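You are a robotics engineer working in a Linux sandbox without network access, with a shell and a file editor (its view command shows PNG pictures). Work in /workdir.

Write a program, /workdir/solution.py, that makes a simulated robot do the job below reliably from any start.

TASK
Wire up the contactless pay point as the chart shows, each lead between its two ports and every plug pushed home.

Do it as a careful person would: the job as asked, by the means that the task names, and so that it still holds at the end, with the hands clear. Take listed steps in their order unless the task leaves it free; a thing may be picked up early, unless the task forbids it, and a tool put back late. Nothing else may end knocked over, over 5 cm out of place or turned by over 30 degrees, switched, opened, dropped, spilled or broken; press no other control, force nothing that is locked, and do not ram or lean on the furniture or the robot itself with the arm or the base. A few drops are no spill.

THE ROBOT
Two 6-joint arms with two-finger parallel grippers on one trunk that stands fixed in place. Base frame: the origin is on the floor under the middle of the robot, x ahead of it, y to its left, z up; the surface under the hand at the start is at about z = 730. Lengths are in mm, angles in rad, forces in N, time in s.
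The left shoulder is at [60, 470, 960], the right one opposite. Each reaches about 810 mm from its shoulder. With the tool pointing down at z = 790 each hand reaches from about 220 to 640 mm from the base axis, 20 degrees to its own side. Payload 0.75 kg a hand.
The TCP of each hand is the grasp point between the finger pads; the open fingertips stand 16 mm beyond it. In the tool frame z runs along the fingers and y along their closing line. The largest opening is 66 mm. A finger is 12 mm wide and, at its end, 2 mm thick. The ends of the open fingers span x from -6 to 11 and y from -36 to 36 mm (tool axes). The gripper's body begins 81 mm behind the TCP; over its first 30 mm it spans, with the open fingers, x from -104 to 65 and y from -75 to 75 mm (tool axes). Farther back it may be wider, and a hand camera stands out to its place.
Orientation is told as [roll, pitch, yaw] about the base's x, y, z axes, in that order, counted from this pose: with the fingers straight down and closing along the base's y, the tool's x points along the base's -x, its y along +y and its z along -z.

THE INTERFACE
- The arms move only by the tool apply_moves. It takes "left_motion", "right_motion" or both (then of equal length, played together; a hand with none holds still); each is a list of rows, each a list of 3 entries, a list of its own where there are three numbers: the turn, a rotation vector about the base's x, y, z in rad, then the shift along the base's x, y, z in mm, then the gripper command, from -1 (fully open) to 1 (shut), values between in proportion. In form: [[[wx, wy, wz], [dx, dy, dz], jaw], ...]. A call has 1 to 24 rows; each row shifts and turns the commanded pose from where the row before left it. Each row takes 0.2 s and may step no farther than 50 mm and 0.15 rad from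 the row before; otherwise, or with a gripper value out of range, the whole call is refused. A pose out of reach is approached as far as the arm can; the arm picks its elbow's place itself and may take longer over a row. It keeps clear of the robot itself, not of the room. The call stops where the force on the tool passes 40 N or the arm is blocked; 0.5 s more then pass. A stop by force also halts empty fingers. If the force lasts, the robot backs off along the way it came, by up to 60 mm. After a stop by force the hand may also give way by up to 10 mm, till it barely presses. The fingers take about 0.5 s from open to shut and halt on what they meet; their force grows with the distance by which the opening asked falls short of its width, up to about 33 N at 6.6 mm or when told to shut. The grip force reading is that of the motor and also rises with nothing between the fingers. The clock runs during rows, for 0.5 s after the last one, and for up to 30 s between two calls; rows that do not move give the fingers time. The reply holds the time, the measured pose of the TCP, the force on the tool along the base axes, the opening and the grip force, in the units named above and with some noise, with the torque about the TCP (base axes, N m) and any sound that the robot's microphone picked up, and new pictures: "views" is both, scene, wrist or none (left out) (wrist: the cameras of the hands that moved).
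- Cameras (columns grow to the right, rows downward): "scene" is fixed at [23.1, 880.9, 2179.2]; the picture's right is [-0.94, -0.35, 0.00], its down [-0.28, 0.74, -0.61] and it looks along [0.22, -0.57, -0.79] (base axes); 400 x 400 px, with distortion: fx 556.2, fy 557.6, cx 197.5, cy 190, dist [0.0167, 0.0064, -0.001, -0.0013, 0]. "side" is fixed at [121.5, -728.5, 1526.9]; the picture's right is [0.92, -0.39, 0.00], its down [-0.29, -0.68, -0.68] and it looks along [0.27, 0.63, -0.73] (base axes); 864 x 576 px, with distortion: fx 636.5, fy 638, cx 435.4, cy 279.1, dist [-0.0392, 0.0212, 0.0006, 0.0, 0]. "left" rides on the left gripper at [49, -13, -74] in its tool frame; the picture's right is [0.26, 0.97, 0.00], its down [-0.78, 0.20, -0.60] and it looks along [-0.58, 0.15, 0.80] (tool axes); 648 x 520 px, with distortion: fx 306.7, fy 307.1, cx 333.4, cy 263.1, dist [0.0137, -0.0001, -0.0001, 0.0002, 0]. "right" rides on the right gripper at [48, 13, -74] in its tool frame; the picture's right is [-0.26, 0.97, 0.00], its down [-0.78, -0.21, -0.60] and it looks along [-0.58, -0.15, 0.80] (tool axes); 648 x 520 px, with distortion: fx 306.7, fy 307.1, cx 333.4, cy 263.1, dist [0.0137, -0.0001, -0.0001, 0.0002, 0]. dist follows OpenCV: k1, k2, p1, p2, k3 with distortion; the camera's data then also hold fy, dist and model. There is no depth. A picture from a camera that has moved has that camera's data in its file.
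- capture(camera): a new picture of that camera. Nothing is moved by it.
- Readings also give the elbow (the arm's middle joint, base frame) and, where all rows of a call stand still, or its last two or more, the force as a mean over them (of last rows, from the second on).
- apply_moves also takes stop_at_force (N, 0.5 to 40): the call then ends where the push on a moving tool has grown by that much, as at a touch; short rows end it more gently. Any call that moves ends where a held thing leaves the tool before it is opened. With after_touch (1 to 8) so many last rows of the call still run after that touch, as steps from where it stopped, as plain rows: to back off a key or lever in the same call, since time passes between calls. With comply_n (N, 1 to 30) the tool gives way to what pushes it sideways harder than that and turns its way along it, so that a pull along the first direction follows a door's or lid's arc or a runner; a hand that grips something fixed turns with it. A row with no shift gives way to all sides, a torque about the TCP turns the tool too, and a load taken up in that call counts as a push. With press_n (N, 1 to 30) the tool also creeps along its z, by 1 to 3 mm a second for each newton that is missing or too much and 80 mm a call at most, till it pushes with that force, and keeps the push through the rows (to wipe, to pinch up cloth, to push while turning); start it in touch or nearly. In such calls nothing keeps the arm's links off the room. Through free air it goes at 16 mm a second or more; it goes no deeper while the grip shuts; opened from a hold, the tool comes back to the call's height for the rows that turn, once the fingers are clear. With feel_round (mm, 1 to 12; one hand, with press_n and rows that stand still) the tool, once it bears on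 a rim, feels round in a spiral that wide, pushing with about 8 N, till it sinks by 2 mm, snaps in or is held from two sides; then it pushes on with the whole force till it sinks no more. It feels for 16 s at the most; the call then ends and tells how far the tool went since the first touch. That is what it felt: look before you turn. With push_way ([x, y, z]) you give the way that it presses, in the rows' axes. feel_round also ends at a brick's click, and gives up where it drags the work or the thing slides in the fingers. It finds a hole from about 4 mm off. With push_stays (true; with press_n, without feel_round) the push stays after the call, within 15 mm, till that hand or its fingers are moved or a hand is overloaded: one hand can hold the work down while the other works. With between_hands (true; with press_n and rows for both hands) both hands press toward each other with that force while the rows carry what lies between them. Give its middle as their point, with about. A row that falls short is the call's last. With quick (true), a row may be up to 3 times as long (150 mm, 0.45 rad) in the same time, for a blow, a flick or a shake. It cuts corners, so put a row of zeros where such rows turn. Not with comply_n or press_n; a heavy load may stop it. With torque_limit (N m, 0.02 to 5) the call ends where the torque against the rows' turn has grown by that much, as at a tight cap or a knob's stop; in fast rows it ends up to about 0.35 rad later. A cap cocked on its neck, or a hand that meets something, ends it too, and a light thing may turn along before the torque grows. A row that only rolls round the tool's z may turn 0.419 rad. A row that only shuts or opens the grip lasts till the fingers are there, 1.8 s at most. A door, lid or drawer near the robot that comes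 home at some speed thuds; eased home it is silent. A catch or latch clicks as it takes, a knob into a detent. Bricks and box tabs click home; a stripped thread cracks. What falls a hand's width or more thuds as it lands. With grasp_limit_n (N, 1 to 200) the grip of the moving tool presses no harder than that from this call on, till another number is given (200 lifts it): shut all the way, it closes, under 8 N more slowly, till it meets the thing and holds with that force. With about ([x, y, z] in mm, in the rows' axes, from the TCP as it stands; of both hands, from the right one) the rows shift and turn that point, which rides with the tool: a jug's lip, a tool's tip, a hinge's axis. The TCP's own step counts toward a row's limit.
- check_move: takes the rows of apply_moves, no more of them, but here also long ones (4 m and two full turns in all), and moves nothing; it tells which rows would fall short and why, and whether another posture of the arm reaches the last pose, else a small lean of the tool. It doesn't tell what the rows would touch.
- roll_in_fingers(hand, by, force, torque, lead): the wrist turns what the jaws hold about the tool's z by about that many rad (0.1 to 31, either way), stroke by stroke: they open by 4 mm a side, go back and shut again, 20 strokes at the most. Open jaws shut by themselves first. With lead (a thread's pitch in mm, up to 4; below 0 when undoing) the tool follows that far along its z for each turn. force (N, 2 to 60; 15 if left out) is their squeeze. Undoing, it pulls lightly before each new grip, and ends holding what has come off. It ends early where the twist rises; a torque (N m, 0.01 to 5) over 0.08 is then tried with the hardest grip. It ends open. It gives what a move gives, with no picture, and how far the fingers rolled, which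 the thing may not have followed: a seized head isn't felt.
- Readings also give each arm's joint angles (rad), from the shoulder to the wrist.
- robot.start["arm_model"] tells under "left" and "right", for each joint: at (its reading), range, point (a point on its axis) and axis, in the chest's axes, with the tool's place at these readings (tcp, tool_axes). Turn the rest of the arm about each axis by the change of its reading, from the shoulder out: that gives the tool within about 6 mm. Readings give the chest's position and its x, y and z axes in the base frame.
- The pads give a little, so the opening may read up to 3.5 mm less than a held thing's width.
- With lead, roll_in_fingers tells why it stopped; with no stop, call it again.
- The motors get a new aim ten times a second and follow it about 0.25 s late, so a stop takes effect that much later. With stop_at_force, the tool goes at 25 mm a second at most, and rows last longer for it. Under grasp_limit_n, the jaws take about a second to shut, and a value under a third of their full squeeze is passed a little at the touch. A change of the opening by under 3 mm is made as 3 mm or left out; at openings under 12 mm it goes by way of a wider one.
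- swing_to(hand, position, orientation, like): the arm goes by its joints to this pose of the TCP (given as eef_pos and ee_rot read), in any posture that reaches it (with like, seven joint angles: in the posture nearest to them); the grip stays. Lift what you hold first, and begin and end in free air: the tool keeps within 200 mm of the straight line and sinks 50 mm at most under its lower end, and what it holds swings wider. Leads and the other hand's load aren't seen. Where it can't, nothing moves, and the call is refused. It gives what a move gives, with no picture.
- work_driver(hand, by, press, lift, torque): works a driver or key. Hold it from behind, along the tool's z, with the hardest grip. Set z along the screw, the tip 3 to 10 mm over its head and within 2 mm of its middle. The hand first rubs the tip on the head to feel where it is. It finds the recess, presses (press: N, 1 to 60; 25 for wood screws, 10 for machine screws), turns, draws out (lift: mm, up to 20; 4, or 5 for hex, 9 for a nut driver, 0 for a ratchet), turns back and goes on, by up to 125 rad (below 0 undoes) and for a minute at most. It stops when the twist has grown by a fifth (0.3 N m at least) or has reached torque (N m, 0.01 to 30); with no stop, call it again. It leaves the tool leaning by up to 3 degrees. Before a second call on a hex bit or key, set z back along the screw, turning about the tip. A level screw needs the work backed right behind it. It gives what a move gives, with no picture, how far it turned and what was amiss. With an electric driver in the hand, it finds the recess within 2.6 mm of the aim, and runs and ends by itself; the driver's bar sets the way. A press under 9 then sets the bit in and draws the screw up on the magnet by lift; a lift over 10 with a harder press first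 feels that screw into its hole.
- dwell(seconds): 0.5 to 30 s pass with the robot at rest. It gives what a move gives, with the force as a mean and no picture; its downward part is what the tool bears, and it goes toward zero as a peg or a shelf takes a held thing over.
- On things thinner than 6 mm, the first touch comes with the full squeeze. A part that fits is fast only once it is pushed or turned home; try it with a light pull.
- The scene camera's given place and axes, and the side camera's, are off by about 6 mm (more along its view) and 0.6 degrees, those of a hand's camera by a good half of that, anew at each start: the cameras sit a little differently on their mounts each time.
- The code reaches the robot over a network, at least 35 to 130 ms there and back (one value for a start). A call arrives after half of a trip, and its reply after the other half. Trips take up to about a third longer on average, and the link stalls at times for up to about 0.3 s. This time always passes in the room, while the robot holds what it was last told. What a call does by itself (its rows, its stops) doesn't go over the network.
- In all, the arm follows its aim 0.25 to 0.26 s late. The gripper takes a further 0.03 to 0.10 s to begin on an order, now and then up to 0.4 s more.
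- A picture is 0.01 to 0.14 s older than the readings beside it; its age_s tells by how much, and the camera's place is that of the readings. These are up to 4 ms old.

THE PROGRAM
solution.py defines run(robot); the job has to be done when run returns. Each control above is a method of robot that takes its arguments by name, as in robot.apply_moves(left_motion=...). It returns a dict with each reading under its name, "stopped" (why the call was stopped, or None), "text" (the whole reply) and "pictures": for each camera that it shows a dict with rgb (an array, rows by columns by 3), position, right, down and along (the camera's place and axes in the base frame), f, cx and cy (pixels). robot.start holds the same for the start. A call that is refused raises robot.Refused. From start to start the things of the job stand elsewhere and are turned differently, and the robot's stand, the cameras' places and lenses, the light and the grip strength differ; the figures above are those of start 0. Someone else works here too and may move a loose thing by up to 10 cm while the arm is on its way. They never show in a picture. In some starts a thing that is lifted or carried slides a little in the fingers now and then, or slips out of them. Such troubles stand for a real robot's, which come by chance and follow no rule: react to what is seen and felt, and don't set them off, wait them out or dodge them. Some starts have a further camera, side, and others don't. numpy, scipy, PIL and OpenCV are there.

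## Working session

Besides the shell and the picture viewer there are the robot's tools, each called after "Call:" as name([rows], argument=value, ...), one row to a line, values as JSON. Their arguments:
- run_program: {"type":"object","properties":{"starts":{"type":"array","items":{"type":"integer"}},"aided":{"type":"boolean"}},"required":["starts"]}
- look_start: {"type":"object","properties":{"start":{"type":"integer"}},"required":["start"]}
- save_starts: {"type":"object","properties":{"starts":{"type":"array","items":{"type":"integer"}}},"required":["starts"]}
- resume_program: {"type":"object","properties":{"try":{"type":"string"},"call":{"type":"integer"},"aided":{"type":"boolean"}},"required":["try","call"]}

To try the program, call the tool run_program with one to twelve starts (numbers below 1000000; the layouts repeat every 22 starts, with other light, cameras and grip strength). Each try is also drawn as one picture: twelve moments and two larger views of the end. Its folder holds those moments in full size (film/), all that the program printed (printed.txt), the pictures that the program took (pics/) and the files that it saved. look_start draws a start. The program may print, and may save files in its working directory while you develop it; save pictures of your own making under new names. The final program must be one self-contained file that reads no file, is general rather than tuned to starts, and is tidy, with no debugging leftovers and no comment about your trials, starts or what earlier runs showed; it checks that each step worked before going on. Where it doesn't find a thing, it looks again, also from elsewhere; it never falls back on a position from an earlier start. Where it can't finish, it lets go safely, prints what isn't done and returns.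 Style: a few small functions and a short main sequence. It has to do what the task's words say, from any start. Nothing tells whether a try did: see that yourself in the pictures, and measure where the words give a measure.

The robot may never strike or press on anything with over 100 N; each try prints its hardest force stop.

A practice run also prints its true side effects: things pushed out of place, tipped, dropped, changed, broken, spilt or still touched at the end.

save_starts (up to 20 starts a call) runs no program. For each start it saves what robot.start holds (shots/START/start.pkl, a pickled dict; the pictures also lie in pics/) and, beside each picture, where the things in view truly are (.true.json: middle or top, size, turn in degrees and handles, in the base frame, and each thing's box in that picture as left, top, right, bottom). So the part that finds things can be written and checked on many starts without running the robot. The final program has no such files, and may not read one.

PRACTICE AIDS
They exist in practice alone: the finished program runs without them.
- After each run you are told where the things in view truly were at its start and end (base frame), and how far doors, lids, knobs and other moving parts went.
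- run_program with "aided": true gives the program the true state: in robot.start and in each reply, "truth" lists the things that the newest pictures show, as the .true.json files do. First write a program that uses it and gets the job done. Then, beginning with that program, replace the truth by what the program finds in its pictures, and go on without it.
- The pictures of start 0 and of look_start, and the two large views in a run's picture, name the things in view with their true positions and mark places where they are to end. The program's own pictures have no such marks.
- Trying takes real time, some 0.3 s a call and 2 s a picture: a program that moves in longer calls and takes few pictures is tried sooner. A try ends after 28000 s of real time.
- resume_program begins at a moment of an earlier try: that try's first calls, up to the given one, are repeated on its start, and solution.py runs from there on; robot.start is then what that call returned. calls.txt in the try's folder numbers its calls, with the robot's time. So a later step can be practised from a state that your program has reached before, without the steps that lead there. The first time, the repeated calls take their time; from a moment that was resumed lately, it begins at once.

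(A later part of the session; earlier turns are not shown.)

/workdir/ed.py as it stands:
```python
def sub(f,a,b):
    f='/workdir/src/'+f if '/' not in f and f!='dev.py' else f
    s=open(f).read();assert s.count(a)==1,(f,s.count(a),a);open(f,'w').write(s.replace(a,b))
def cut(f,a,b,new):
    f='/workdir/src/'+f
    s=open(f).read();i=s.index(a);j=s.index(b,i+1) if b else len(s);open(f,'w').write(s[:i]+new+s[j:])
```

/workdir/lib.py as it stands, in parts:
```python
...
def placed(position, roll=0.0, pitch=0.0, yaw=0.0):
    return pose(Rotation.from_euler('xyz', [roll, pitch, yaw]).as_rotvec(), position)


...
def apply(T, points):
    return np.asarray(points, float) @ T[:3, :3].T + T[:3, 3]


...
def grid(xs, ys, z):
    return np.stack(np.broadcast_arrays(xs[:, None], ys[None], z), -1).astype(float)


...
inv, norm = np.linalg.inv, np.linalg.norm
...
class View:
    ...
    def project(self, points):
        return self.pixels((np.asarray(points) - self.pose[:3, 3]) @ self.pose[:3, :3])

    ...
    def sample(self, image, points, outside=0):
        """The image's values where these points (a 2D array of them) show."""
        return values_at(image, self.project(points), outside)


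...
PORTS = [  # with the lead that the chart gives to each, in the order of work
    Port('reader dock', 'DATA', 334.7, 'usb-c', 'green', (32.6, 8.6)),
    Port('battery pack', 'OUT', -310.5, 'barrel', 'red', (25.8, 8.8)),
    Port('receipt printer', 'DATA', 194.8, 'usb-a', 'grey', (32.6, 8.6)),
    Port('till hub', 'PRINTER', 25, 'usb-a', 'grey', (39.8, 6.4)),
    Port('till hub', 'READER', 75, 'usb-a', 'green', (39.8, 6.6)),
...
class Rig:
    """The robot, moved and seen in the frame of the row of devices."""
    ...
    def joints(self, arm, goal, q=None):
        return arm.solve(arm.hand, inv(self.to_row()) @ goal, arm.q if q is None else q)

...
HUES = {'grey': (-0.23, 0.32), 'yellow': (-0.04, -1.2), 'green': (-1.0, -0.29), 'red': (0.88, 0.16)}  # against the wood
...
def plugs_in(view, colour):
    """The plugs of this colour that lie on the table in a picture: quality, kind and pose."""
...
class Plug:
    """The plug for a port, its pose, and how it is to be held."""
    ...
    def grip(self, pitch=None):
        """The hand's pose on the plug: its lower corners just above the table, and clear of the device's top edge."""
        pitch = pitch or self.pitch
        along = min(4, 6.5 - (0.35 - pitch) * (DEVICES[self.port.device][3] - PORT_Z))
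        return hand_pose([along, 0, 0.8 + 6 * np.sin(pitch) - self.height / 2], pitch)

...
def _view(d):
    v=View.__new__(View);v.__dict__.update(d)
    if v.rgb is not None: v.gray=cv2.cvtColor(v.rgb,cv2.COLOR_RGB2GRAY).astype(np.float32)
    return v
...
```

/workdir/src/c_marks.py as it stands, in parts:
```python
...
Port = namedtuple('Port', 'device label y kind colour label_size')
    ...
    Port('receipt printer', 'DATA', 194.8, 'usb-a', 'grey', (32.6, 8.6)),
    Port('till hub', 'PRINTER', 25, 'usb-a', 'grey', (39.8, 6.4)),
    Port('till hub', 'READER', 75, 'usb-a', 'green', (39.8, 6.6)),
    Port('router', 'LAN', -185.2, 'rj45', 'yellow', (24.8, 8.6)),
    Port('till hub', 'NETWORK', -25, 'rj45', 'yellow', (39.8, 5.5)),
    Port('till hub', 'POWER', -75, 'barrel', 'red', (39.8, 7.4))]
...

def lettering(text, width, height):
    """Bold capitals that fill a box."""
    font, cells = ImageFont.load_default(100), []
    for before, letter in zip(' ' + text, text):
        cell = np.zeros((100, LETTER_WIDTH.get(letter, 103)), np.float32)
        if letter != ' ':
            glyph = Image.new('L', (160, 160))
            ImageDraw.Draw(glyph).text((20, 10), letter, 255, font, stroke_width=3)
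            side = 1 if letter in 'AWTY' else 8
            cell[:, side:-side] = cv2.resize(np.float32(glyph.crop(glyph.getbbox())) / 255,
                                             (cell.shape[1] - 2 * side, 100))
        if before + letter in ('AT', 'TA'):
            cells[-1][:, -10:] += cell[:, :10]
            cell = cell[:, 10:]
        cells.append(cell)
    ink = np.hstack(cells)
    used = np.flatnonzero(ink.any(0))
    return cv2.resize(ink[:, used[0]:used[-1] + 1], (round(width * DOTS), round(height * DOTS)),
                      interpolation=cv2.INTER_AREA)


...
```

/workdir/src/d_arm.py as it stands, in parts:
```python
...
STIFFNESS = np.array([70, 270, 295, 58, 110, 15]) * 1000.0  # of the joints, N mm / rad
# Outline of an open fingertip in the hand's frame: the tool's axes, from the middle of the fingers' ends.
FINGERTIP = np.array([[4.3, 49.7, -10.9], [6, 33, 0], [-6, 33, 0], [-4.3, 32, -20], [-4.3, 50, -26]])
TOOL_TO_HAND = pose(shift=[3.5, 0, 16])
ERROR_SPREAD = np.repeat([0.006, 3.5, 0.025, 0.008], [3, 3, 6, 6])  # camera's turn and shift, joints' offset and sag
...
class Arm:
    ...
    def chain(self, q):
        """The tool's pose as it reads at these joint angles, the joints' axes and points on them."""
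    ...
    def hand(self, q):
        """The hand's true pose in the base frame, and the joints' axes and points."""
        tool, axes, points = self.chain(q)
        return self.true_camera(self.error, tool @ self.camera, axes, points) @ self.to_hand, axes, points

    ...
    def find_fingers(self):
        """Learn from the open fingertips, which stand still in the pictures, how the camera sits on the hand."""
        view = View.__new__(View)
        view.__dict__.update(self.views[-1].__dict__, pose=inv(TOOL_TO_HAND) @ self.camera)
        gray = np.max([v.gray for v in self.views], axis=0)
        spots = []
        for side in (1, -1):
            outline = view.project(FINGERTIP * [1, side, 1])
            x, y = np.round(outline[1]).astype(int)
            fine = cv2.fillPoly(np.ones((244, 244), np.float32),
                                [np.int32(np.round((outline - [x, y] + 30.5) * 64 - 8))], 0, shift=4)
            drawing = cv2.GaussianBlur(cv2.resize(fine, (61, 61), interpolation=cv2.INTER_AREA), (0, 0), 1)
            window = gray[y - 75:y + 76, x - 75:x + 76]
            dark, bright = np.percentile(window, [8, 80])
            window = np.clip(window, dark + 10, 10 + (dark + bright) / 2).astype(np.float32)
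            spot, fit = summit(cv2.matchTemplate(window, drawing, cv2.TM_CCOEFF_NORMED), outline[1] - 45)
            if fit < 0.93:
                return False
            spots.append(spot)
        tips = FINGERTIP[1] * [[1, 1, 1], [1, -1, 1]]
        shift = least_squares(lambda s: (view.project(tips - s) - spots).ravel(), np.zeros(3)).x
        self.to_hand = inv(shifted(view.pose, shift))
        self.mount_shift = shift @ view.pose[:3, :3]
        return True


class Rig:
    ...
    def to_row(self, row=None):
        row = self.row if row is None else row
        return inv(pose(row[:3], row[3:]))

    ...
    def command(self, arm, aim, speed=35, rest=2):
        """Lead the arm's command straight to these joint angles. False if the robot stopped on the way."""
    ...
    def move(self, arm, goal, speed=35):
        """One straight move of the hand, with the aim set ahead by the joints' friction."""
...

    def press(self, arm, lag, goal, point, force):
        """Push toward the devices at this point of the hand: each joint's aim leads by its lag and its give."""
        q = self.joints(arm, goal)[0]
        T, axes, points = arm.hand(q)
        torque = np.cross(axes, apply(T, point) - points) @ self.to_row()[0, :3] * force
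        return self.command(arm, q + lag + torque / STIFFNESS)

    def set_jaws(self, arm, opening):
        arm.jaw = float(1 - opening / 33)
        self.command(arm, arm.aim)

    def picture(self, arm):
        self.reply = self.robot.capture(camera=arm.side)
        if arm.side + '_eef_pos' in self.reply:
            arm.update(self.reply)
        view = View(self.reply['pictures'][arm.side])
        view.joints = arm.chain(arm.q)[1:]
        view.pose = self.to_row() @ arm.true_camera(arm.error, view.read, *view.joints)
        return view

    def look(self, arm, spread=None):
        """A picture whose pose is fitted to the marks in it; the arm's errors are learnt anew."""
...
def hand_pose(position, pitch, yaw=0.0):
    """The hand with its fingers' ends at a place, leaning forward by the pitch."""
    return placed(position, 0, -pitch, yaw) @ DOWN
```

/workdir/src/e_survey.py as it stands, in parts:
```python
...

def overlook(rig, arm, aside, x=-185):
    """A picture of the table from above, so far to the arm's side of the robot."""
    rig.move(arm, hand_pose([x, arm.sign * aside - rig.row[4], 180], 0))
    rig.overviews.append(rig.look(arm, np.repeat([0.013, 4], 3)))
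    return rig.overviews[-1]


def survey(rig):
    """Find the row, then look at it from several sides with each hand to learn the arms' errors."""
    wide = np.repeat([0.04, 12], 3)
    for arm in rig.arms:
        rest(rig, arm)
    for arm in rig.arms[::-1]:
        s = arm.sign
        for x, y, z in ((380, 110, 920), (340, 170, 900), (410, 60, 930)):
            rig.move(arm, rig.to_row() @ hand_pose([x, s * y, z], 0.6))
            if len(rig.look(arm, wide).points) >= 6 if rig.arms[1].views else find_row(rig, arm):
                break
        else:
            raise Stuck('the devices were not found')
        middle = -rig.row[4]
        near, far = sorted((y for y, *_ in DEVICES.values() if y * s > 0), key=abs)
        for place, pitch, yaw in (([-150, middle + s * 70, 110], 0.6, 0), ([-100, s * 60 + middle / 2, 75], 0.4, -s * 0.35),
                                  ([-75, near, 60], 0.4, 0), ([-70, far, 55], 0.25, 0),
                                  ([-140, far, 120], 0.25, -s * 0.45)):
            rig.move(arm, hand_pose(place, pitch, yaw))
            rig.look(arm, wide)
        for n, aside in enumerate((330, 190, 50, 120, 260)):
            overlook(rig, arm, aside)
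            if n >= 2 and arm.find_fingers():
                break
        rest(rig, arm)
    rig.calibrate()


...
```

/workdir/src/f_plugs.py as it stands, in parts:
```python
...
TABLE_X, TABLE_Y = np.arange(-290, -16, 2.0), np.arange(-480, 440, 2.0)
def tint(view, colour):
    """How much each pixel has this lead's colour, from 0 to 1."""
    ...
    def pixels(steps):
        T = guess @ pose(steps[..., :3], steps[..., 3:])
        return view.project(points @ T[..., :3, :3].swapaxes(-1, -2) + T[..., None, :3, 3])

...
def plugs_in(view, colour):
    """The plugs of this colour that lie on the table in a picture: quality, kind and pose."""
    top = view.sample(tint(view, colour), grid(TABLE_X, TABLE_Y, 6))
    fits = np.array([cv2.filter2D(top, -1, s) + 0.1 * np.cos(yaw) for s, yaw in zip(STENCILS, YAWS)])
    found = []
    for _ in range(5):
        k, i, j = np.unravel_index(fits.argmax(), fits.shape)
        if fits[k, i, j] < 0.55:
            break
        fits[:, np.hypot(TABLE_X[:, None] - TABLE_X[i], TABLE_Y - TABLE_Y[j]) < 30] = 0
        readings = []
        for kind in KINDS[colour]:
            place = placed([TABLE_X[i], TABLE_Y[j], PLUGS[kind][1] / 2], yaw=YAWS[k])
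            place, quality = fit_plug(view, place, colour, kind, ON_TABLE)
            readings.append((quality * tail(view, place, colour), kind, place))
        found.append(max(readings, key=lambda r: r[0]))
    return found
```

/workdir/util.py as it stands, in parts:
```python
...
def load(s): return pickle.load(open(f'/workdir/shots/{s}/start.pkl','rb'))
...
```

```bash
cd /workdir; cat > t35.py <<'E'
import json,numpy as np,glob
for s in range(22):
    T={}
    for f in sorted(glob.glob(f'shots/{s}/pics/*.true.json')):
        for t in json.load(open(f))['things']:
            T[(t['name'],tuple(np.round(t.get('centre',t.get('top',[0]*3)))))]=t
    if s==0: print(sorted({t['name'] for t in T.values()}))
    o=f'{s:2d} '
    for col in ('green','grey','yellow','red'):
        ps=sorted([t for t in T.values() if t['name']==col+' plug'],key=lambda t:-t['centre'][1])
        o+=' | '+' '.join(f"{t['centre'][0]:4.0f},{t['centre'][1]:4.0f},{(t['yaw']+90+180)%360-180:3.0f}" for t in ps).ljust(27)
    print(o)
E
python t35.py; grep -h "^row" runs/01[345]*/dev.txt | wc -l; for d in runs/01[345]*; do echo $d $(head -1 $d/dev.txt); done
```

```text
['green lead', 'green plug', 'grey lead', 'grey plug', 'red lead', 'red plug', 'yellow lead', 'yellow plug']
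 0  |  491, 208,-30  435, 107,-30 |  445,  28,-19  408, -81,-19 |  428,-131, 11  451,-244, 11 |  444,-354,-12  419,-468,-12
 1  |  424, 191,  2  429,  75,  2 |  357,   4, 14  385,-109, 14 |  482,-116,-25  434,-222,-25 |  389,-288, 35  455,-384, 35
 2  |  438, 435,-13  413, 322,-13 |  384,  78, 14  412, -34, 14 |  484,  12, -5  474,-104, -5 |  445,-208,  0  446,-324,  0
 3  |  462, 271, 15  492, 159, 15 |  455,  44,-18  418, -66,-18 |  442,-158, -6  430,-273, -6 |  405,-325,  1  406,-441,  1
 4  |  352, 153, 22  395,  45, 22 |  405,  93, 14  433, -19, 15 |  429,-120,-18  394,-230,-18 |  370,-178, 14  411,-301,  7
 5  |  344, 360, 38  417, 269, 39 |  387, 156,  1  377,  42, -3 |  396,  -8, -9  377,-122, -9 |  354,-247, 20  393,-356, 20
 6  |  446, 384,-24  399, 278,-24 |  446, 220, -8  431, 105, -8 |  396, 153,  4  404,  37,  5 |  465,-189,  2  469,-305,  2
 7  |  416, 420, -2  413, 304, -2 |  375,  87, 28  424, -18, 23 |  403,  40,  9  421, -75,  7 |  371,-205, 33  434,-302, 33
 8  |  357, 242, 21  400, 134, 21 |  314, 139, 39  379,  44, 39 |  404, -38,-19  366,-149,-18 |  442,-132, -3  438,-248, -2
 9  |  416, 300,  3  423, 184,  3 |  429,  83, 32  489, -16, 34 |  464, -87,  5  454,-184,  2 |  453,-263,-20  410,-370,-22
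10  |  401, 200, 21  445,  92, 21 |  375,   0,  5  387,-117,  8 |  475, -60,  8  492,-175,  8 |  454,-283, -6  442,-399, -6
11  |  336, 269, 26  388, 165, 26 |  427,  90,  2  431, -26,  2 |  454, -62, -2  450,-178, -2 |  455,-299, -6  443,-414, -6
12  |  492, 139,-34  429,  42,-34 |  444, -57, 15  476,-169, 11 |  474,-103, -2  471,-219, -2 |  459,-366,  6  471,-482,  6
13  |  378, 416, 10  399, 302, 10 |  427, 241, 31  486, 144, 26 |  470,  71, 19  487, -38, 10 |  456,-108,  9  474,-223,  9
14  |  378, 224, 31  439, 126, 30 |  425,  55,-24  376, -50,-27 |  468, -55,-14  443,-169,-13 |  433,-318,-19  395,-428,-19
15  |  459, 406,-31  400, 306,-31 |  440, 247, 23  485, 140, 23 |  459,  58, -3  452, -57, -3 |  331,-128, 26  383,-232, 26
16  |  382, 417, -2  379, 301, -2 |  417,  88, 19  463, -17, 16 |  472,  28, -2  465, -86, -5 |  442,-147,-26  403,-256,-30
17  |  329, 331, 26  381, 227, 26 |  364,  46, 19  401, -65, 22 |  420, -13, 10  441,-127, 11 |  363,-243,  4  371,-359,  4
18  |  419, 382,-24  372, 275,-24 |  412, 171,-23  367,  64,-23 |  381,  -4, 15  412,-116, 15 |  379,-181, 19  417,-291, 19
19  |  382, 399, 35  450, 305, 35 |  407, 121,-12  363,   0,-14 |  407,  74, 15  455, -35, 19 |  438,-166, 15  468,-278, 15
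20  |  428, 290, 11  452, 176, 11 |  443,  73,-26  391, -31,-26 |  444,-104,-27  392,-207,-27 |  426,-312, -2  421,-428, -2
21  |  356, 300,  9  376, 186,  9 |  436, 137, 17  469,  25, 17 |  460, -53,-10  441,-167,-10 |  493,-304, -3  487,-420, -3
14
runs/013_start0 row [-0.0 0.0 -0.0 539.7 -110.0 726.5]
runs/013_start1 row [0.0 -0.0 0.0 540.8 -50.4 729.5]
runs/013_start2 row [-0.0 0.0 0.0 536.1 47.5 728.3]
runs/013_start3 row [0.0 0.0 0.0 535.1 -96.2 728.6]
runs/013_start4 row [0.0 0.0 0.0 542.1 -101.7 730.1]
runs/013_start5 row [0.0 0.0 0.0 489.6 1.3 729.2]
runs/014_start1 row [0.0 -0.0 0.0 541.3 -50.4 730.1]
runs/014_start12 row [0.0 0.0 -0.0 534.3 -111.2 728.8]
runs/014_start14 row [-0.0 0.0 -0.0 542.0 -105.8 732.1]
runs/014_start16 row [-0.0 -0.0 0.0 541.9 51.6 731.4]
runs/014_start4 row [0.0 0.0 0.0 541.9 -101.5 729.9]
runs/014_start8 row [0.0 0.0 0.0 483.1 -3.4 728.6]
runs/015_start12 row [0.0 0.0 -0.0 534.3 -111.6 730.1]
runs/015_start4 row [0.0 0.0 0.0 541.9 -101.6 729.5]
```

```bash
cd /workdir; cat > t36.py <<'E'
from vv import *
from util import load
class R: pass
r=R();r.start=load(3);rig=Rig(r);rig.row[:]=[0,0,0,0,0,730]
P=Plug(PORTS[4],None)
print(rig.arms[1].limits)
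def info(arm,x,y,z,yaw,p):
    q,s=rig.joints(arm,placed([x,y,z],yaw=yaw)@P.grip(p),arm.at)
    lim=np.minimum(q-arm.limits[0],arm.limits[1]-q)
    return f'{q[2]:4.2f}/{q[4]:4.2f}{"L"+str(lim.argmin()) if lim.min()<.04 else "  "}' if s<.5 else '     -     '
ps=(.2,.33,.4,.47,.54,.6,.66,.75)
print(' '*28,*[f'{p:11}' for p in ps])
for a,x,y,z,yaw in [(1,529,-29,36,0),(1,529,20,36,0),(0,529,20,36,0),(0,529,-29,36,0),(1,479,-29,36,0),(0,479,-29,36,0),(1,479,20,36,0)]+[(1,x,y,5,w) for x,y in((400,40),(400,0),(350,0),(350,-40),(400,-40)) for w in (0,-.4,-.78)]+[(0,x,y,5,w) for x,y in((400,0),(350,0),(350,-40),(400,-40),(350,-80)) for w in (-.78,0,.4,.78)]:
    print(str((a,x,y,z,yaw)).ljust(28),*[info(rig.arms[a],x,y,z,yaw,p) for p in ps])
E
python t36.py
```

```text
[[-3.05433 -1.81514  0.03491 -3.05433 -1.8326  -3.05433]
 [ 3.05433  1.22173  3.10669  3.05433  2.19911  3.05433]]
                                     0.2        0.33         0.4        0.47        0.54         0.6        0.66        0.75
(1, 529, -29, 36, 0)              -      0.47/1.23L1 0.65/1.10   0.77/1.00   0.86/0.93   0.93/0.87   0.98/0.83   1.05/0.79  
(1, 529, 20, 36, 0)               -           -           -           -           -           -           -      0.64/0.97L1
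(0, 529, 20, 36, 0)               -           -      0.53/1.16L1 0.68/1.05   0.79/0.96   0.86/0.91   0.92/0.86   0.99/0.81  
(0, 529, -29, 36, 0)              -           -           -           -           -           -           -           -     
(1, 479, -29, 36, 0)         0.74/1.20   0.91/1.03   0.99/0.96   1.06/0.90   1.12/0.85   1.17/0.81   1.20/0.79   1.26/0.78  
(0, 479, -29, 36, 0)              -           -           -      0.53/1.16L1 0.65/1.08   0.73/1.02   0.79/0.98   0.86/0.94  
(1, 479, 20, 36, 0)               -           -      0.52/1.20L1 0.65/1.10   0.75/1.03   0.82/0.98   0.87/0.95   0.94/0.91  
(1, 400, 40, 5, 0)           0.60/1.24L1 0.77/1.10   0.84/1.05   0.90/1.00   0.95/0.97   0.98/0.95   1.01/0.94   1.05/0.94  
(1, 400, 40, 5, -0.4)             -           -           -           -           -           -           -           -     
(1, 400, 40, 5, -0.78)            -           -           -           -           -           -           -           -     
(1, 400, 0, 5, 0)            0.98/1.04   1.09/0.94   1.14/0.89   1.19/0.86   1.22/0.84   1.25/0.82   1.28/0.82   1.31/0.84  
(1, 400, 0, 5, -0.4)         0.86/1.19   0.89/1.17   0.90/1.16   0.91/1.17   0.91/1.18   0.91/1.19   0.91/1.21   0.90/1.25  
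(1, 400, 0, 5, -0.78)        0.69/1.34   0.60/1.42L1      -           -           -           -           -           -     
(1, 350, 0, 5, 0)            1.18/0.96   1.26/0.88   1.29/0.85   1.33/0.84   1.35/0.83   1.37/0.83   1.39/0.84   1.41/0.87  
(1, 350, 0, 5, -0.4)         1.08/1.09   1.09/1.10   1.09/1.11   1.09/1.13   1.08/1.15   1.07/1.17   1.06/1.20   1.04/1.25  
(1, 350, 0, 5, -0.78)        0.96/1.22   0.89/1.31   0.84/1.36   0.78/1.42   0.71/1.49L1      -           -           -     
(1, 350, -40, 5, 0)          1.40/0.84   1.47/0.77   1.50/0.74   1.53/0.73   1.56/0.73   1.58/0.74   1.60/0.76   1.61/0.79  
(1, 350, -40, 5, -0.4)       1.32/0.96   1.33/0.97   1.33/0.98   1.33/1.00   1.33/1.03   1.33/1.05   1.32/1.08   1.31/1.13  
(1, 350, -40, 5, -0.78)      1.23/1.08   1.18/1.16   1.14/1.21   1.11/1.26   1.07/1.31   1.03/1.36   0.99/1.41   0.93/1.48  
(1, 400, -40, 5, 0)          1.23/0.91   1.32/0.81   1.37/0.77   1.41/0.74   1.44/0.73   1.47/0.73   1.49/0.73   1.52/0.76  
(1, 400, -40, 5, -0.4)       1.14/1.04   1.17/1.02   1.18/1.02   1.19/1.03   1.20/1.04   1.20/1.06   1.20/1.08   1.19/1.12  
(1, 400, -40, 5, -0.78)      1.03/1.17   0.99/1.23   0.96/1.27   0.92/1.31   0.88/1.36   0.84/1.40   0.80/1.45   0.73/1.52L1
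(0, 400, 0, 5, -0.78)        1.11/0.88   1.28/0.66   1.36/0.54   1.44/0.42   1.51/0.31   1.56/0.22   1.61/0.16   1.68/0.16  
(0, 400, 0, 5, 0)            0.98/1.04   1.09/0.94   1.14/0.89   1.19/0.86   1.22/0.84   1.25/0.82   1.28/0.82   1.31/0.84  
(0, 400, 0, 5, 0.4)          0.86/1.19   0.89/1.17   0.90/1.16   0.91/1.17   0.91/1.18   0.91/1.20   0.91/1.21   0.90/1.25  
(0, 400, 0, 5, 0.78)         0.69/1.34   0.60/1.42L1      -           -           -           -           -           -     
(0, 350, 0, 5, -0.78)        1.30/0.79   1.44/0.58   1.51/0.47   1.58/0.37   1.64/0.27   1.69/0.21   1.74/0.19   1.80/0.24  
(0, 350, 0, 5, 0)            1.18/0.96   1.26/0.88   1.29/0.85   1.33/0.84   1.35/0.83   1.37/0.83   1.39/0.84   1.41/0.87  
(0, 350, 0, 5, 0.4)          1.08/1.09   1.09/1.10   1.09/1.11   1.09/1.13   1.08/1.15   1.07/1.17   1.06/1.20   1.04/1.25  
(0, 350, 0, 5, 0.78)         0.96/1.22   0.89/1.31   0.84/1.36   0.78/1.42   0.71/1.49L1      -           -           -     
(0, 350, -40, 5, -0.78)      1.05/0.92   1.23/0.70   1.31/0.58   1.39/0.48   1.46/0.38   1.51/0.30   1.56/0.25   1.62/0.24  
(0, 350, -40, 5, 0)          0.89/1.11   0.99/1.02   1.03/0.99   1.07/0.96   1.10/0.94   1.13/0.94   1.15/0.94   1.17/0.95  
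(0, 350, -40, 5, 0.4)        0.74/1.27   0.74/1.27   0.74/1.28   0.73/1.30   0.72/1.32L1 0.70/1.34L1      -           -     
(0, 350, -40, 5, 0.78)            -           -           -           -           -           -           -           -     
(0, 400, -40, 5, -0.78)      0.82/1.04   1.04/0.79   1.15/0.66   1.24/0.54   1.32/0.42   1.38/0.33   1.43/0.25   1.50/0.18  
(0, 400, -40, 5, 0)          0.60/1.24L1 0.77/1.10   0.84/1.05   0.90/1.00   0.95/0.97   0.98/0.95   1.01/0.94   1.05/0.94  
(0, 400, -40, 5, 0.4)             -           -           -           -           -           -           -           -     
(0, 400, -40, 5, 0.78)            -           -           -           -           -           -           -           -     
(0, 350, -80, 5, -0.78)      0.70/1.10   0.95/0.84   1.06/0.72   1.16/0.60   1.24/0.49   1.30/0.41   1.36/0.34   1.43/0.28  
(0, 350, -80, 5, 0)               -           -      0.65/1.18L1 0.71/1.13   0.76/1.10   0.79/1.09   0.82/1.08   0.85/1.08  
(0, 350, -80, 5, 0.4)             -           -           -           -           -           -           -           -     
(0, 350, -80, 5, 0.78)            -           -           -           -           -           -           -           -     
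```

```bash
cd /workdir; grep -h -B2 "stopped\|blocked" runs/015*/dev.txt runs/013_start[0135]/dev.txt | cut -c1-170 | head -70; grep -h "F24\|F28\|F32" runs/01[35]*/dev.txt | grep -v stopped | cut -c1-150 | head -30
```

```text
    F16 [1.6 -0.1 0.0] [-0.0 -0.0 -0.3] [-18.2 2.5 0.7] 60  
    F20 [3.0 -0.1 0.1] [-0.1 -0.1 -0.5] [-21.7 2.7 -1.4] 73  
    F24 [3.6 0.2 -0.1] [-0.0 -0.2 -0.5] [-26.4 4.3 -1.9] 0  stopped in row 3 (left hand): the arm was blocked; the commanded pose 
    relax [3.6 0.2 -0.1] [-0.0 -0.2 -0.5] [-26.4 4.3 -1.9] 0  stopped in row 3 (left hand): the arm was blocked; the commanded pose 
--
    F16 [4.7 -1.8 -0.6] [-0.6 -0.3 0.8] [-14.8 -0.4 -0.5] 62  
    F20 [5.0 -2.1 -0.8] [-0.7 -0.3 1.0] [-22.2 -2.4 1.6] 78  
    F24 [6.5 -0.1 -0.1] [-0.8 -0.7 1.6] [-24.7 -3.6 2.3] 0  stopped in row 3 (right hand): the arm was blocked; the commanded pose
    relax [6.5 -0.1 -0.1] [-0.8 -0.7 1.6] [-24.7 -3.6 2.3] 0  stopped in row 3 (right hand): the arm was blocked; the commanded pose
--
    F16 [4.2 -0.7 -3.8] [-0.5 -0.2 0.3] [-16.4 1.5 4.1] 57  
    F20 [4.3 -1.5 -4.1] [-0.8 0.1 0.5] [-28.0 -8.7 3.4] 71  
    F24 [4.4 0.2 -3.9] [-0.8 0.1 0.6] [-30.4 -7.4 4.2] 0  stopped in row 3 (right hand): the arm was blocked; the commanded pose
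    relax [4.4 0.2 -3.9] [-0.8 0.1 0.6] [-30.4 -7.4 4.2] 0  stopped in row 3 (right hand): the arm was blocked; the commanded pose
--
    F16 [4.4 0.3 -0.8] [0.1 0.0 0.3] [-18.3 -3.5 -0.1] 59  
    F20 [7.3 0.2 0.4] [0.3 -0.2 0.2] [-23.3 -5.3 0.1] 72  
    F24 [8.8 -0.0 1.2] [0.4 -0.3 0.2] [-27.0 -5.7 -0.4] 0 ['heard: snap'] stopped in row 3 (right hand): the arm was blocked; the commanded pose
    relax [8.8 -0.0 1.2] [0.4 -0.3 0.2] [-27.0 -5.7 -0.4] 0 ['heard: snap'] stopped in row 3 (right hand): the arm was blocked; the commanded pose
--
    F16 [6.3 -0.3 -0.3] [0.4 -0.2 -0.2] [-22.4 -9.7 1.6] 70  
    F20 [9.0 -0.0 -0.3] [0.7 -0.3 -0.3] [-23.9 -6.8 0.1] 87  
    F24 [10.3 -1.0 -0.2] [0.6 -0.3 -0.4] [-30.3 -10.4 -0.2] 0 ['heard: snap'] stopped in row 3 (right hand): the arm was blocked; the commanded pose
    relax [10.3 -1.0 -0.2] [0.6 -0.3 -0.4] [-30.3 -10.4 -0.2] 0 ['heard: snap'] stopped in row 3 (right hand): the arm was blocked; the commanded pose
--
    F16 [3.9 -0.1 0.5] [0.6 -0.4 -0.9] [-19.0 4.2 0.3] 72  
    F20 [6.5 -0.1 0.4] [0.4 -0.7 -1.3] [-19.5 2.3 -1.9] 85  
    F24 [8.6 -0.4 0.7] [0.5 -0.8 -0.9] [-26.0 4.1 -2.5] 0 ['heard: snap'] stopped in row 3 (left hand): the arm was blocked; the commanded pose 
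    relax [8.6 -0.4 0.7] [0.5 -0.8 -0.9] [-26.0 4.1 -2.5] 0 ['heard: snap'] stopped in row 3 (left hand): the arm was blocked; the commanded pose 
--
    F16 [5.1 -1.3 -0.2] [-0.4 -0.4 1.1] [-20.2 -5.7 1.1]  
    F20 [5.4 -1.4 -0.3] [-0.4 -0.2 1.3] [-27.3 -8.1 2.0]  
    F24 [9.1 -0.7 -0.1] [-0.3 -0.6 1.1] [-25.3 -4.2 -1.1] ['heard: snap'] stopped in row 3 (right hand): the arm was blocked; the commanded pose
    relax [9.1 -0.7 -0.1] [-0.3 -0.6 1.1] [-25.3 -4.2 -1.1] ['heard: snap'] stopped in row 3 (right hand): the arm was blocked; the commanded pose
--
    F16 [5.3 -0.1 -0.8] [0.1 -0.3 0.9] [-20.4 -0.4 -0.0]  
    F20 [7.4 -0.2 -0.7] [0.1 -0.4 0.4] [-25.1 -1.0 -2.0]  
    F24 [7.2 -0.3 -0.9] [-0.0 0.0 0.3] [-36.5 -0.9 0.3]  stopped in row 3 (right hand): the force on the tool passed its limit 
    relax [7.2 -0.3 -0.9] [-0.0 0.0 0.3] [-36.5 -0.9 0.3]  stopped in row 3 (right hand): the force on the tool passed its limit 
--
    F16 [5.9 -0.2 -0.6] [-0.2 -0.3 0.2] [-22.2 -0.8 0.8]  
    F20 [7.7 -0.2 -0.8] [-0.2 -0.5 0.3] [-28.7 -0.8 -1.1]  
    F24 [7.3 -0.2 -0.9] [-0.2 0.0 0.4] [-38.8 -1.6 1.8]  stopped in row 3 (right hand): the force on the tool passed its limit 
    relax [7.3 -0.2 -0.9] [-0.2 0.0 0.4] [-38.8 -1.6 1.8]  stopped in row 3 (right hand): the force on the tool passed its limit 
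--
    F16 [5.5 0.2 -0.5] [-0.0 -0.2 0.2] [-19.1 -0.1 -0.8]  
    F20 [7.7 -0.1 -0.5] [-0.1 -0.5 0.3] [-25.5 -0.8 -1.8]  
    F24 [7.5 -0.2 -0.7] [-0.2 -0.2 0.3] [-38.3 -2.2 0.7]  stopped in row 3 (right hand): the force on the tool passed its limit 
    relax [7.5 -0.2 -0.7] [-0.2 -0.2 0.3] [-38.3 -2.2 0.7]  stopped in row 3 (right hand): the force on the tool passed its limit 
--
    F16 [5.2 -0.2 -0.4] [-0.1 -0.4 0.8] [-17.8 -0.4 -0.8]  
    F20 [7.5 0.2 -0.4] [-0.0 -0.7 0.4] [-23.7 -0.7 -3.2]  
    F24 [7.3 0.0 -0.7] [-0.1 -0.0 0.2] [-36.9 -1.8 0.3]  stopped in row 3 (right hand): the force on the tool passed its limit 
    relax [7.3 0.0 -0.7] [-0.1 -0.0 0.2] [-36.9 -1.8 0.3]  stopped in row 3 (right hand): the force on the tool passed its limit 
--
    F16 [5.5 -0.1 -0.5] [0.2 -0.2 0.4] [-22.8 -0.7 -0.5]  
    F20 [7.9 0.0 -0.6] [0.2 -0.4 0.2] [-25.4 -0.6 -0.5]  
    F24 [7.8 -0.2 -0.6] [0.1 -0.3 0.1] [-38.4 -2.3 2.2]  stopped in row 3 (right hand): the force on the tool passed its limit 
    relax [7.8 -0.2 -0.6] [0.1 -0.3 0.1] [-38.4 -2.3 2.2]  stopped in row 3 (right hand): the force on the tool passed its limit 
--
    F16 [6.5 0.0 -0.7] [0.1 -0.0 0.4] [-23.0 -0.8 0.6]  
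    F20 [7.7 -0.0 -0.6] [0.1 -0.2 0.2] [-30.1 -0.5 2.7]  
    F24 [7.4 -0.1 -0.5] [-0.0 0.0 0.2] [-38.5 -0.6 2.5]  stopped in row 3 (right hand): the force on the tool passed its limit 
    relax [7.4 -0.1 -0.5] [-0.0 0.0 0.2] [-38.5 -0.6 2.5]  stopped in row 3 (right hand): the force on the tool passed its limit 
--
    F20 [5.1 -0.0 -0.1] [0.1 -0.4 0.8] [-20.3 0.2 -5.1]  
    F24 [7.7 -0.0 -0.4] [0.4 -0.4 0.2] [-29.8 -0.4 -2.6]  
    F28 [7.5 -0.2 -0.6] [0.1 -0.1 0.1] [-39.7 -2.1 0.8]  stopped in row 3 (right hand): the force on the tool passed its limit 
    relax [7.5 -0.2 -0.6] [0.1 -0.1 0.1] [-39.7 -2.1 0.8]  stopped in row 3 (right hand): the force on the tool passed its limit 
--
    F24 [13.4 -1.3 -0.8] [-0.7 -0.2 0.9] [-31.6 -8.0 0.6] ['heard: snap'] 
    F24 [7.1 -0.4 -1.4] [-0.5 -0.7 0.2] [-28.0 2.7 -2.5] ['heard: snap'] 
    F24 [7.7 -0.0 -0.4] [0.4 -0.4 0.2] [-29.8 -0.4 -2.6]  
    F24 [8.6 0.3 0.1] [0.2 -0.6 -1.1] [-31.2 5.9 1.5] ['heard: snap'] 
    F24 [11.1 -0.3 -1.0] [0.0 -0.1 -0.4] [-30.5 -1.1 -1.1] ['heard: snap'] 
    F24 [12.5 -1.1 -0.6] [-0.2 -0.4 0.8] [-26.6 -3.5 -3.2] ['heard: snap'] 
    F24 [4.6 0.6 -1.4] [-0.1 -0.2 -0.9] [-33.8 2.1 0.7]  
    F24 [5.0 0.8 -0.8] [0.0 -0.0 -0.8] [-37.9 3.1 3.1]  
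    F28 [5.0 0.8 -1.0] [0.0 0.1 -0.8] [-37.0 1.4 3.6]  
    F24 [4.6 0.5 -1.3] [0.1 -0.0 -0.9] [-32.6 1.7 3.0]  
    F24 [4.7 0.7 -1.1] [0.1 -0.2 -0.9] [-37.8 2.8 0.8]  
    F24 [4.1 0.9 -1.3] [-0.3 -0.1 0.2] [-34.6 1.3 1.5]  
    F28 [4.2 0.9 -1.4] [-0.3 -0.1 0.3] [-37.2 1.3 2.3]  
    F24 [4.0 0.9 -1.3] [0.1 -0.1 0.1] [-35.0 1.4 1.8]  
    F24 [8.2 0.2 -1.9] [0.3 -0.1 -0.5] [-39.0 -1.8 3.9]  
    F24 [9.7 0.1 -1.8] [0.7 -0.1 -0.7] [-36.5 -0.8 0.5] ['heard: snap'] 
    F24 [13.7 0.3 -0.4] [0.4 -0.1 0.0] [-30.1 -3.1 -1.3] ['heard: snap'] 
    F24 [6.9 0.6 -0.5] [0.5 -0.5 -1.4] [-24.2 1.5 -3.2] ['heard: snap'] 
    F24 [10.8 -0.6 -0.8] [0.4 -0.5 -0.4] [-27.7 -0.8 -4.0] ['heard: snap'] 
    F24 [4.5 -0.6 0.5] [0.1 0.1 -0.4] [-32.3 -4.8 3.5]  
    F28 [4.7 -0.6 0.3] [0.1 0.1 -0.6] [-37.1 -5.9 5.6]  
    F24 [5.6 -2.6 1.1] [0.1 0.2 -0.4] [-31.5 -3.9 2.5]  
    F28 [5.7 -2.5 1.1] [0.1 0.2 -0.5] [-35.6 -4.3 2.6]  
    F24 [6.0 -2.3 2.0] [0.2 0.4 -0.6] [-33.9 -5.5 3.4]  
    F24 [8.2 -0.5 -0.0] [0.1 -0.1 0.2] [-28.6 -3.6 -0.7]  
    F28 [10.3 -0.7 -0.2] [0.1 -0.3 0.3] [-31.1 -4.1 -1.6]  
    F24 [10.1 -0.2 -0.5] [-0.1 -0.7 0.8] [-29.5 -1.1 -1.8] 37 ['heard: snap'] 
    F24 [6.9 0.8 -0.2] [0.6 -0.4 -1.7] [-24.2 0.6 -3.0] 54 ['heard: snap'] 
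    F24 [8.7 0.2 1.6] [0.2 -0.9 -0.1] [-24.7 0.1 -3.9] 34 ['heard: snap'] 
    F24 [12.5 -0.2 -1.1] [0.3 -0.6 0.0] [-27.7 -2.4 -0.3] 42 ['heard: snap'] 
```

```bash
cd /workdir; mkdir -p bak/015; cp src/* bak/015/; cat > t37.py <<'E'
from vv import *
import json
for d in sorted(glob.glob(sys.argv[1])):
    s=int(d.split('start')[-1])%22
    f=glob.glob(d+'/state0_*.pkl')
    if not f: continue
    st=pickle.load(open(f[0],'rb'));vs=[lib._view(x) for x in st['ov']];row=st['row']
    T={}
    for f in sorted(glob.glob(f'shots/{s}/pics/*.true.json')):
        for t in json.load(open(f))['things']:
            if 'plug' in t['name']: T[(t['name'],tuple(np.round(t['centre'])))]=t
    o=f'{d[5:]:12s}'
    for col in ('green','grey','yellow','red'):
        F=[plugs_in(v,col) for v in vs];used=set()
        for t in sorted([t for t in T.values() if t['name']==col+' plug'],key=lambda t:-t['centre'][1]):
            qs=[(f[0],f[1]) for g in F for f in g if norm(f[2][:2,3]+row[3:5]-t['centre'][:2])<22]
            o+=' '+(f'{max(qs)[0]:.2f}{max(qs)[1][-1]}x{sum(q>.55 for q,_ in qs)}' if qs else '-------')
        fal=[f[0] for g in F for f in g if all(norm(f[2][:2,3]+row[3:5]-t['centre'][:2])>=22 for t in T.values() if t['name']==col+' plug')]
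        o+=f' F{max(fal+[0]):.2f} |'
    print(o)
E
python t37.py 'runs/01[45]*'
```

```text
014_start1   1.00cx2 1.00ax3 F0.00 | 1.00ax3 0.96ax1 F0.28 | 0.995x3 1.005x3 F0.21 | 1.00lx3 0.99lx3 F0.00 |
014_start12  1.00cx2 1.00ax2 F0.27 | 0.88ax1 0.99ax1 F0.70 | 0.685x1 0.935x1 F0.31 | 0.93lx1 0.39lx0 F0.32 |
014_start14  1.00cx3 0.97ax3 F0.00 | 0.95ax1 1.00ax3 F0.40 | 0.975x1 1.005x3 F0.17 | 1.00lx1 1.00lx2 F0.16 |
014_start16  1.00cx2 1.00ax3 F0.00 | 0.95ax3 0.97ax2 F0.28 | 0.915x1 0.975x1 F0.16 | 1.00lx4 1.00lx3 F0.00 |
014_start4   1.00cx4 1.00ax3 F0.00 | 0.96ax3 0.97ax3 F0.24 | 0.995x4 1.005x3 F0.00 | 1.00lx3 1.00lx3 F0.21 |
014_start8   1.00cx3 1.00ax4 F0.00 | 0.87ax3 0.78ax2 F0.16 | 0.975x2 1.005x4 F0.41 | 0.87lx2 0.98lx1 F0.37 |
015_start12  1.00cx2 0.99ax2 F0.33 | 0.94ax1 0.99ax1 F0.67 | 0.755x1 0.945x1 F0.33 | 0.99lx2 0.33lx0 F0.28 |
015_start4   1.00cx3 1.00ax3 F0.00 | 0.95ax3 0.98ax4 F0.19 | 0.995x4 0.995x3 F0.00 | 1.00lx3 1.00lx3 F0.04 |
```

```bash
cd /workdir; cat > t38.py <<'E'
from vv import *
st=pickle.load(open(glob.glob(sys.argv[1]+'/state0_*.pkl')[0],'rb'));vs=[lib._view(x) for x in st['ov']]
ims=[]
for v in vs:
    im=v.rgb[:,:,::-1].copy()
    for col in HUES:
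        for q,k,p in plugs_in(v,col):
            if q>.3:
                c=v.project(p[:3,3]).astype(int);cv2.circle(im,tuple(map(int,c)),18,(255,0,255),1);print(len(ims),col,round(q,2),p[:2,3].round())
    ims.append(im[::-1,::-1])
montage(ims,3,sc=.62,labels=range(9))
E
python t38.py runs/015_start12
```

```text
0 yellow 0.3 [-83.   3.]
0 yellow 0.33 [-159. -124.]
0 red 0.99 [ -80. -262.]
1 grey 0.99 [-63. -64.]
1 grey 0.31 [ -74. -455.]
1 yellow 0.94 [ -70. -115.]
1 green 0.33 [-109.  141.]
2 grey 0.94 [-94.  47.]
2 grey 0.47 [-63. -64.]
2 yellow 0.75 [-67.   1.]
2 green 0.33 [-134.  157.]
2 red 0.6 [ -94. -262.]
2 red 0.33 [ -69. -373.]
3 grey 0.67 [-28. 333.]
3 grey 0.4 [-78. 353.]
4 green 1.0 [-46. 243.]
4 green 0.63 [-111.  147.]
5 green 1.0 [-47. 244.]
5 green 0.99 [-111.  147.]
```

View /workdir/tmp/m1.png

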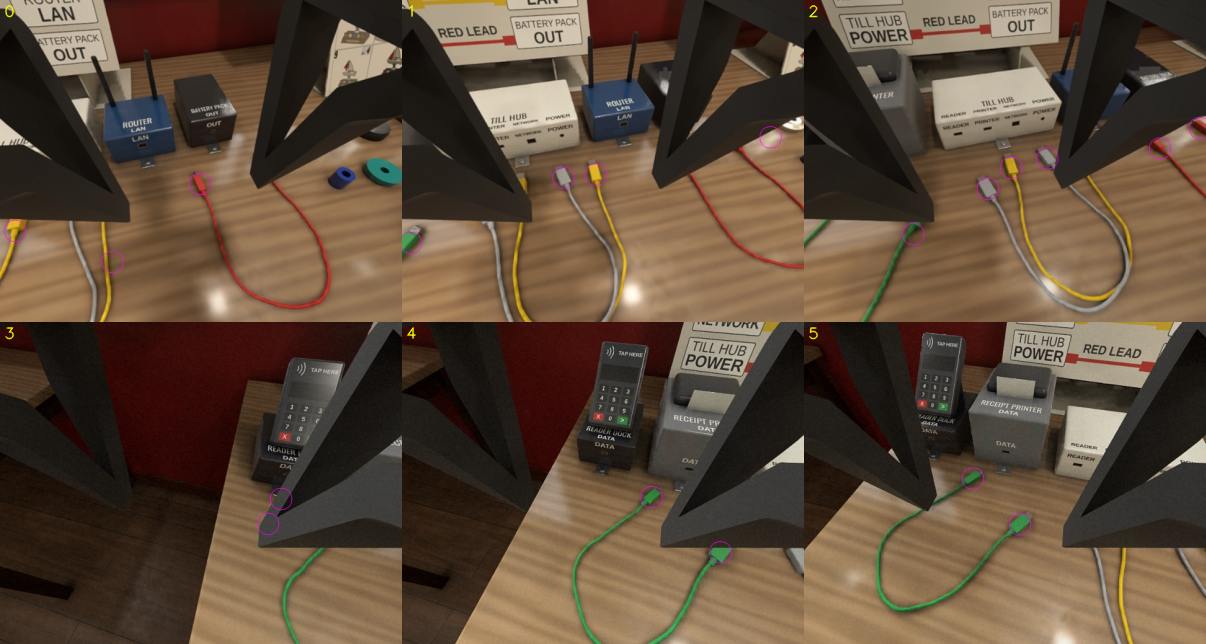

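```bash
cd /workdir; cat > e1.py <<'E'
from ed import *
sub('c_marks.py',"""    Port('till hub', 'PRINTER', 25, 'usb-a', 'grey', (39.8, 6.4)),
    Port('till hub', 'READER', 75, 'usb-a', 'green', (39.8, 6.6)),
""","""    Port('till hub', 'READER', 75, 'usb-a', 'green', (39.8, 6.6)),
    Port('till hub', 'PRINTER', 25, 'usb-a', 'grey', (39.8, 6.4)),
""")
sub('c_marks.py',"""def lettering(text""",'''def far_end(port):
    """The port at the other end of this port's lead."""
    return next(other for other in PORTS if other.colour == port.colour and other != port)


def lettering(text''')
sub('d_arm.py',"""# Outline of an open fingertip in the hand's frame: the tool's axes, from the middle of the fingers' ends.
FINGERTIP = np.array([[4.3, 49.7, -10.9], [6, 33, 0], [-6, 33, 0], [-4.3, 32, -20], [-4.3, 50, -26]])
""","""MOST_TORQUE = 7500  # N mm at the first joint: with more it trails so far that the robot takes it for blocked
# Outline of an open finger in the hand's frame: the tool's axes, from the middle of the fingers' ends.
FINGER = np.array([[-2.5, 116.5, -54.5], [6, 33, 0], [-6, 33, 0], [-0.9, 30, -60], [-60, 116, -80]])
""")
sub('d_arm.py',"view.project(FINGERTIP * [1, side, 1])","view.project(FINGER * [1, side, 1])")
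sub('d_arm.py',"tips = FINGERTIP[1] *","tips = FINGER[1] *")
cut('d_arm.py','    def press(self','    def set_jaws','''    def press(self, arm, lag, goal, point, force):
        """Push toward the devices at this point of the hand: each joint's aim leads by its lag and its give.

        What the soft first joint cannot bear is pushed along the arm instead; the port takes the sideways part.
        """
        q = self.joints(arm, goal)[0]
        T, axes, points = arm.hand(q)
        ahead, aside = self.to_row()[:2, :3] @ np.cross(axes, apply(T, point) - points).T
        surplus = force * ahead[0] - np.clip(force * ahead[0], -MOST_TORQUE, MOST_TORQUE)
        return self.command(arm, q + lag + (force * ahead - surplus / aside[0] * aside) / STIFFNESS)

''')
sub('d_arm.py',"        view.joints = arm.chain(arm.q)[1:]\n","        view.joints, view.to_hand = arm.chain(arm.q)[1:], arm.to_hand\n")
cut('e_survey.py','def overlook','def survey','''def overlook(rig, arm, aside, x=-185):
    """A picture of the table from above, so far to the arm's side of the robot."""
    rig.move(arm, hand_pose([x, arm.sign * aside - rig.row[4], 180], 0.2))
    rig.overviews.append(rig.look(arm, np.repeat([0.013, 4], 3)))
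    return rig.overviews[-1]


''')
sub('e_survey.py',"        for n, aside in enumerate((330, 190, 50, 120, 260)):\n            overlook(rig, arm, aside)","        for n, aside in enumerate(np.array([340, 200, 60, 130, 270]) + s * rig.row[4] * np.array([0.8, 0.4, 0, 0, 0])):\n            overlook(rig, arm, aside)")
sub('f_plugs.py','''    top = view.sample(tint(view, colour), grid(TABLE_X, TABLE_Y, 6))
''','''    fingers = [np.int32(view.pixels(apply(view.to_hand, FINGER * [1, side, 1]))) for side in (1, -1)]
    top = view.sample(cv2.fillPoly(tint(view, colour).copy(), fingers, 0), grid(TABLE_X, TABLE_Y, 6))
''')
E
python e1.py; ./build.sh; cat > t39.py <<'E'
from vv import *
ims=[]
for d in ('015_start12','014_start8'):
  st=pickle.load(open(glob.glob('runs/'+d+'/state0_*.pkl')[0],'rb'))
  for a,i in ((1,1),(0,5)):
    v=lib._view(st['ov'][i]);im=v.rgb[:,:,::-1].copy()
    cv2.polylines(im,[np.int32(v.pixels(apply(st['arms'][a]['to_hand'],FINGER*[1,s,1]))) for s in (1,-1)],True,(0,255,255))
    ims.append(im[::-1,::-1])
montage(ims,2,sc=.7)
E
python t39.py
```

```text
1165 solution.py
```

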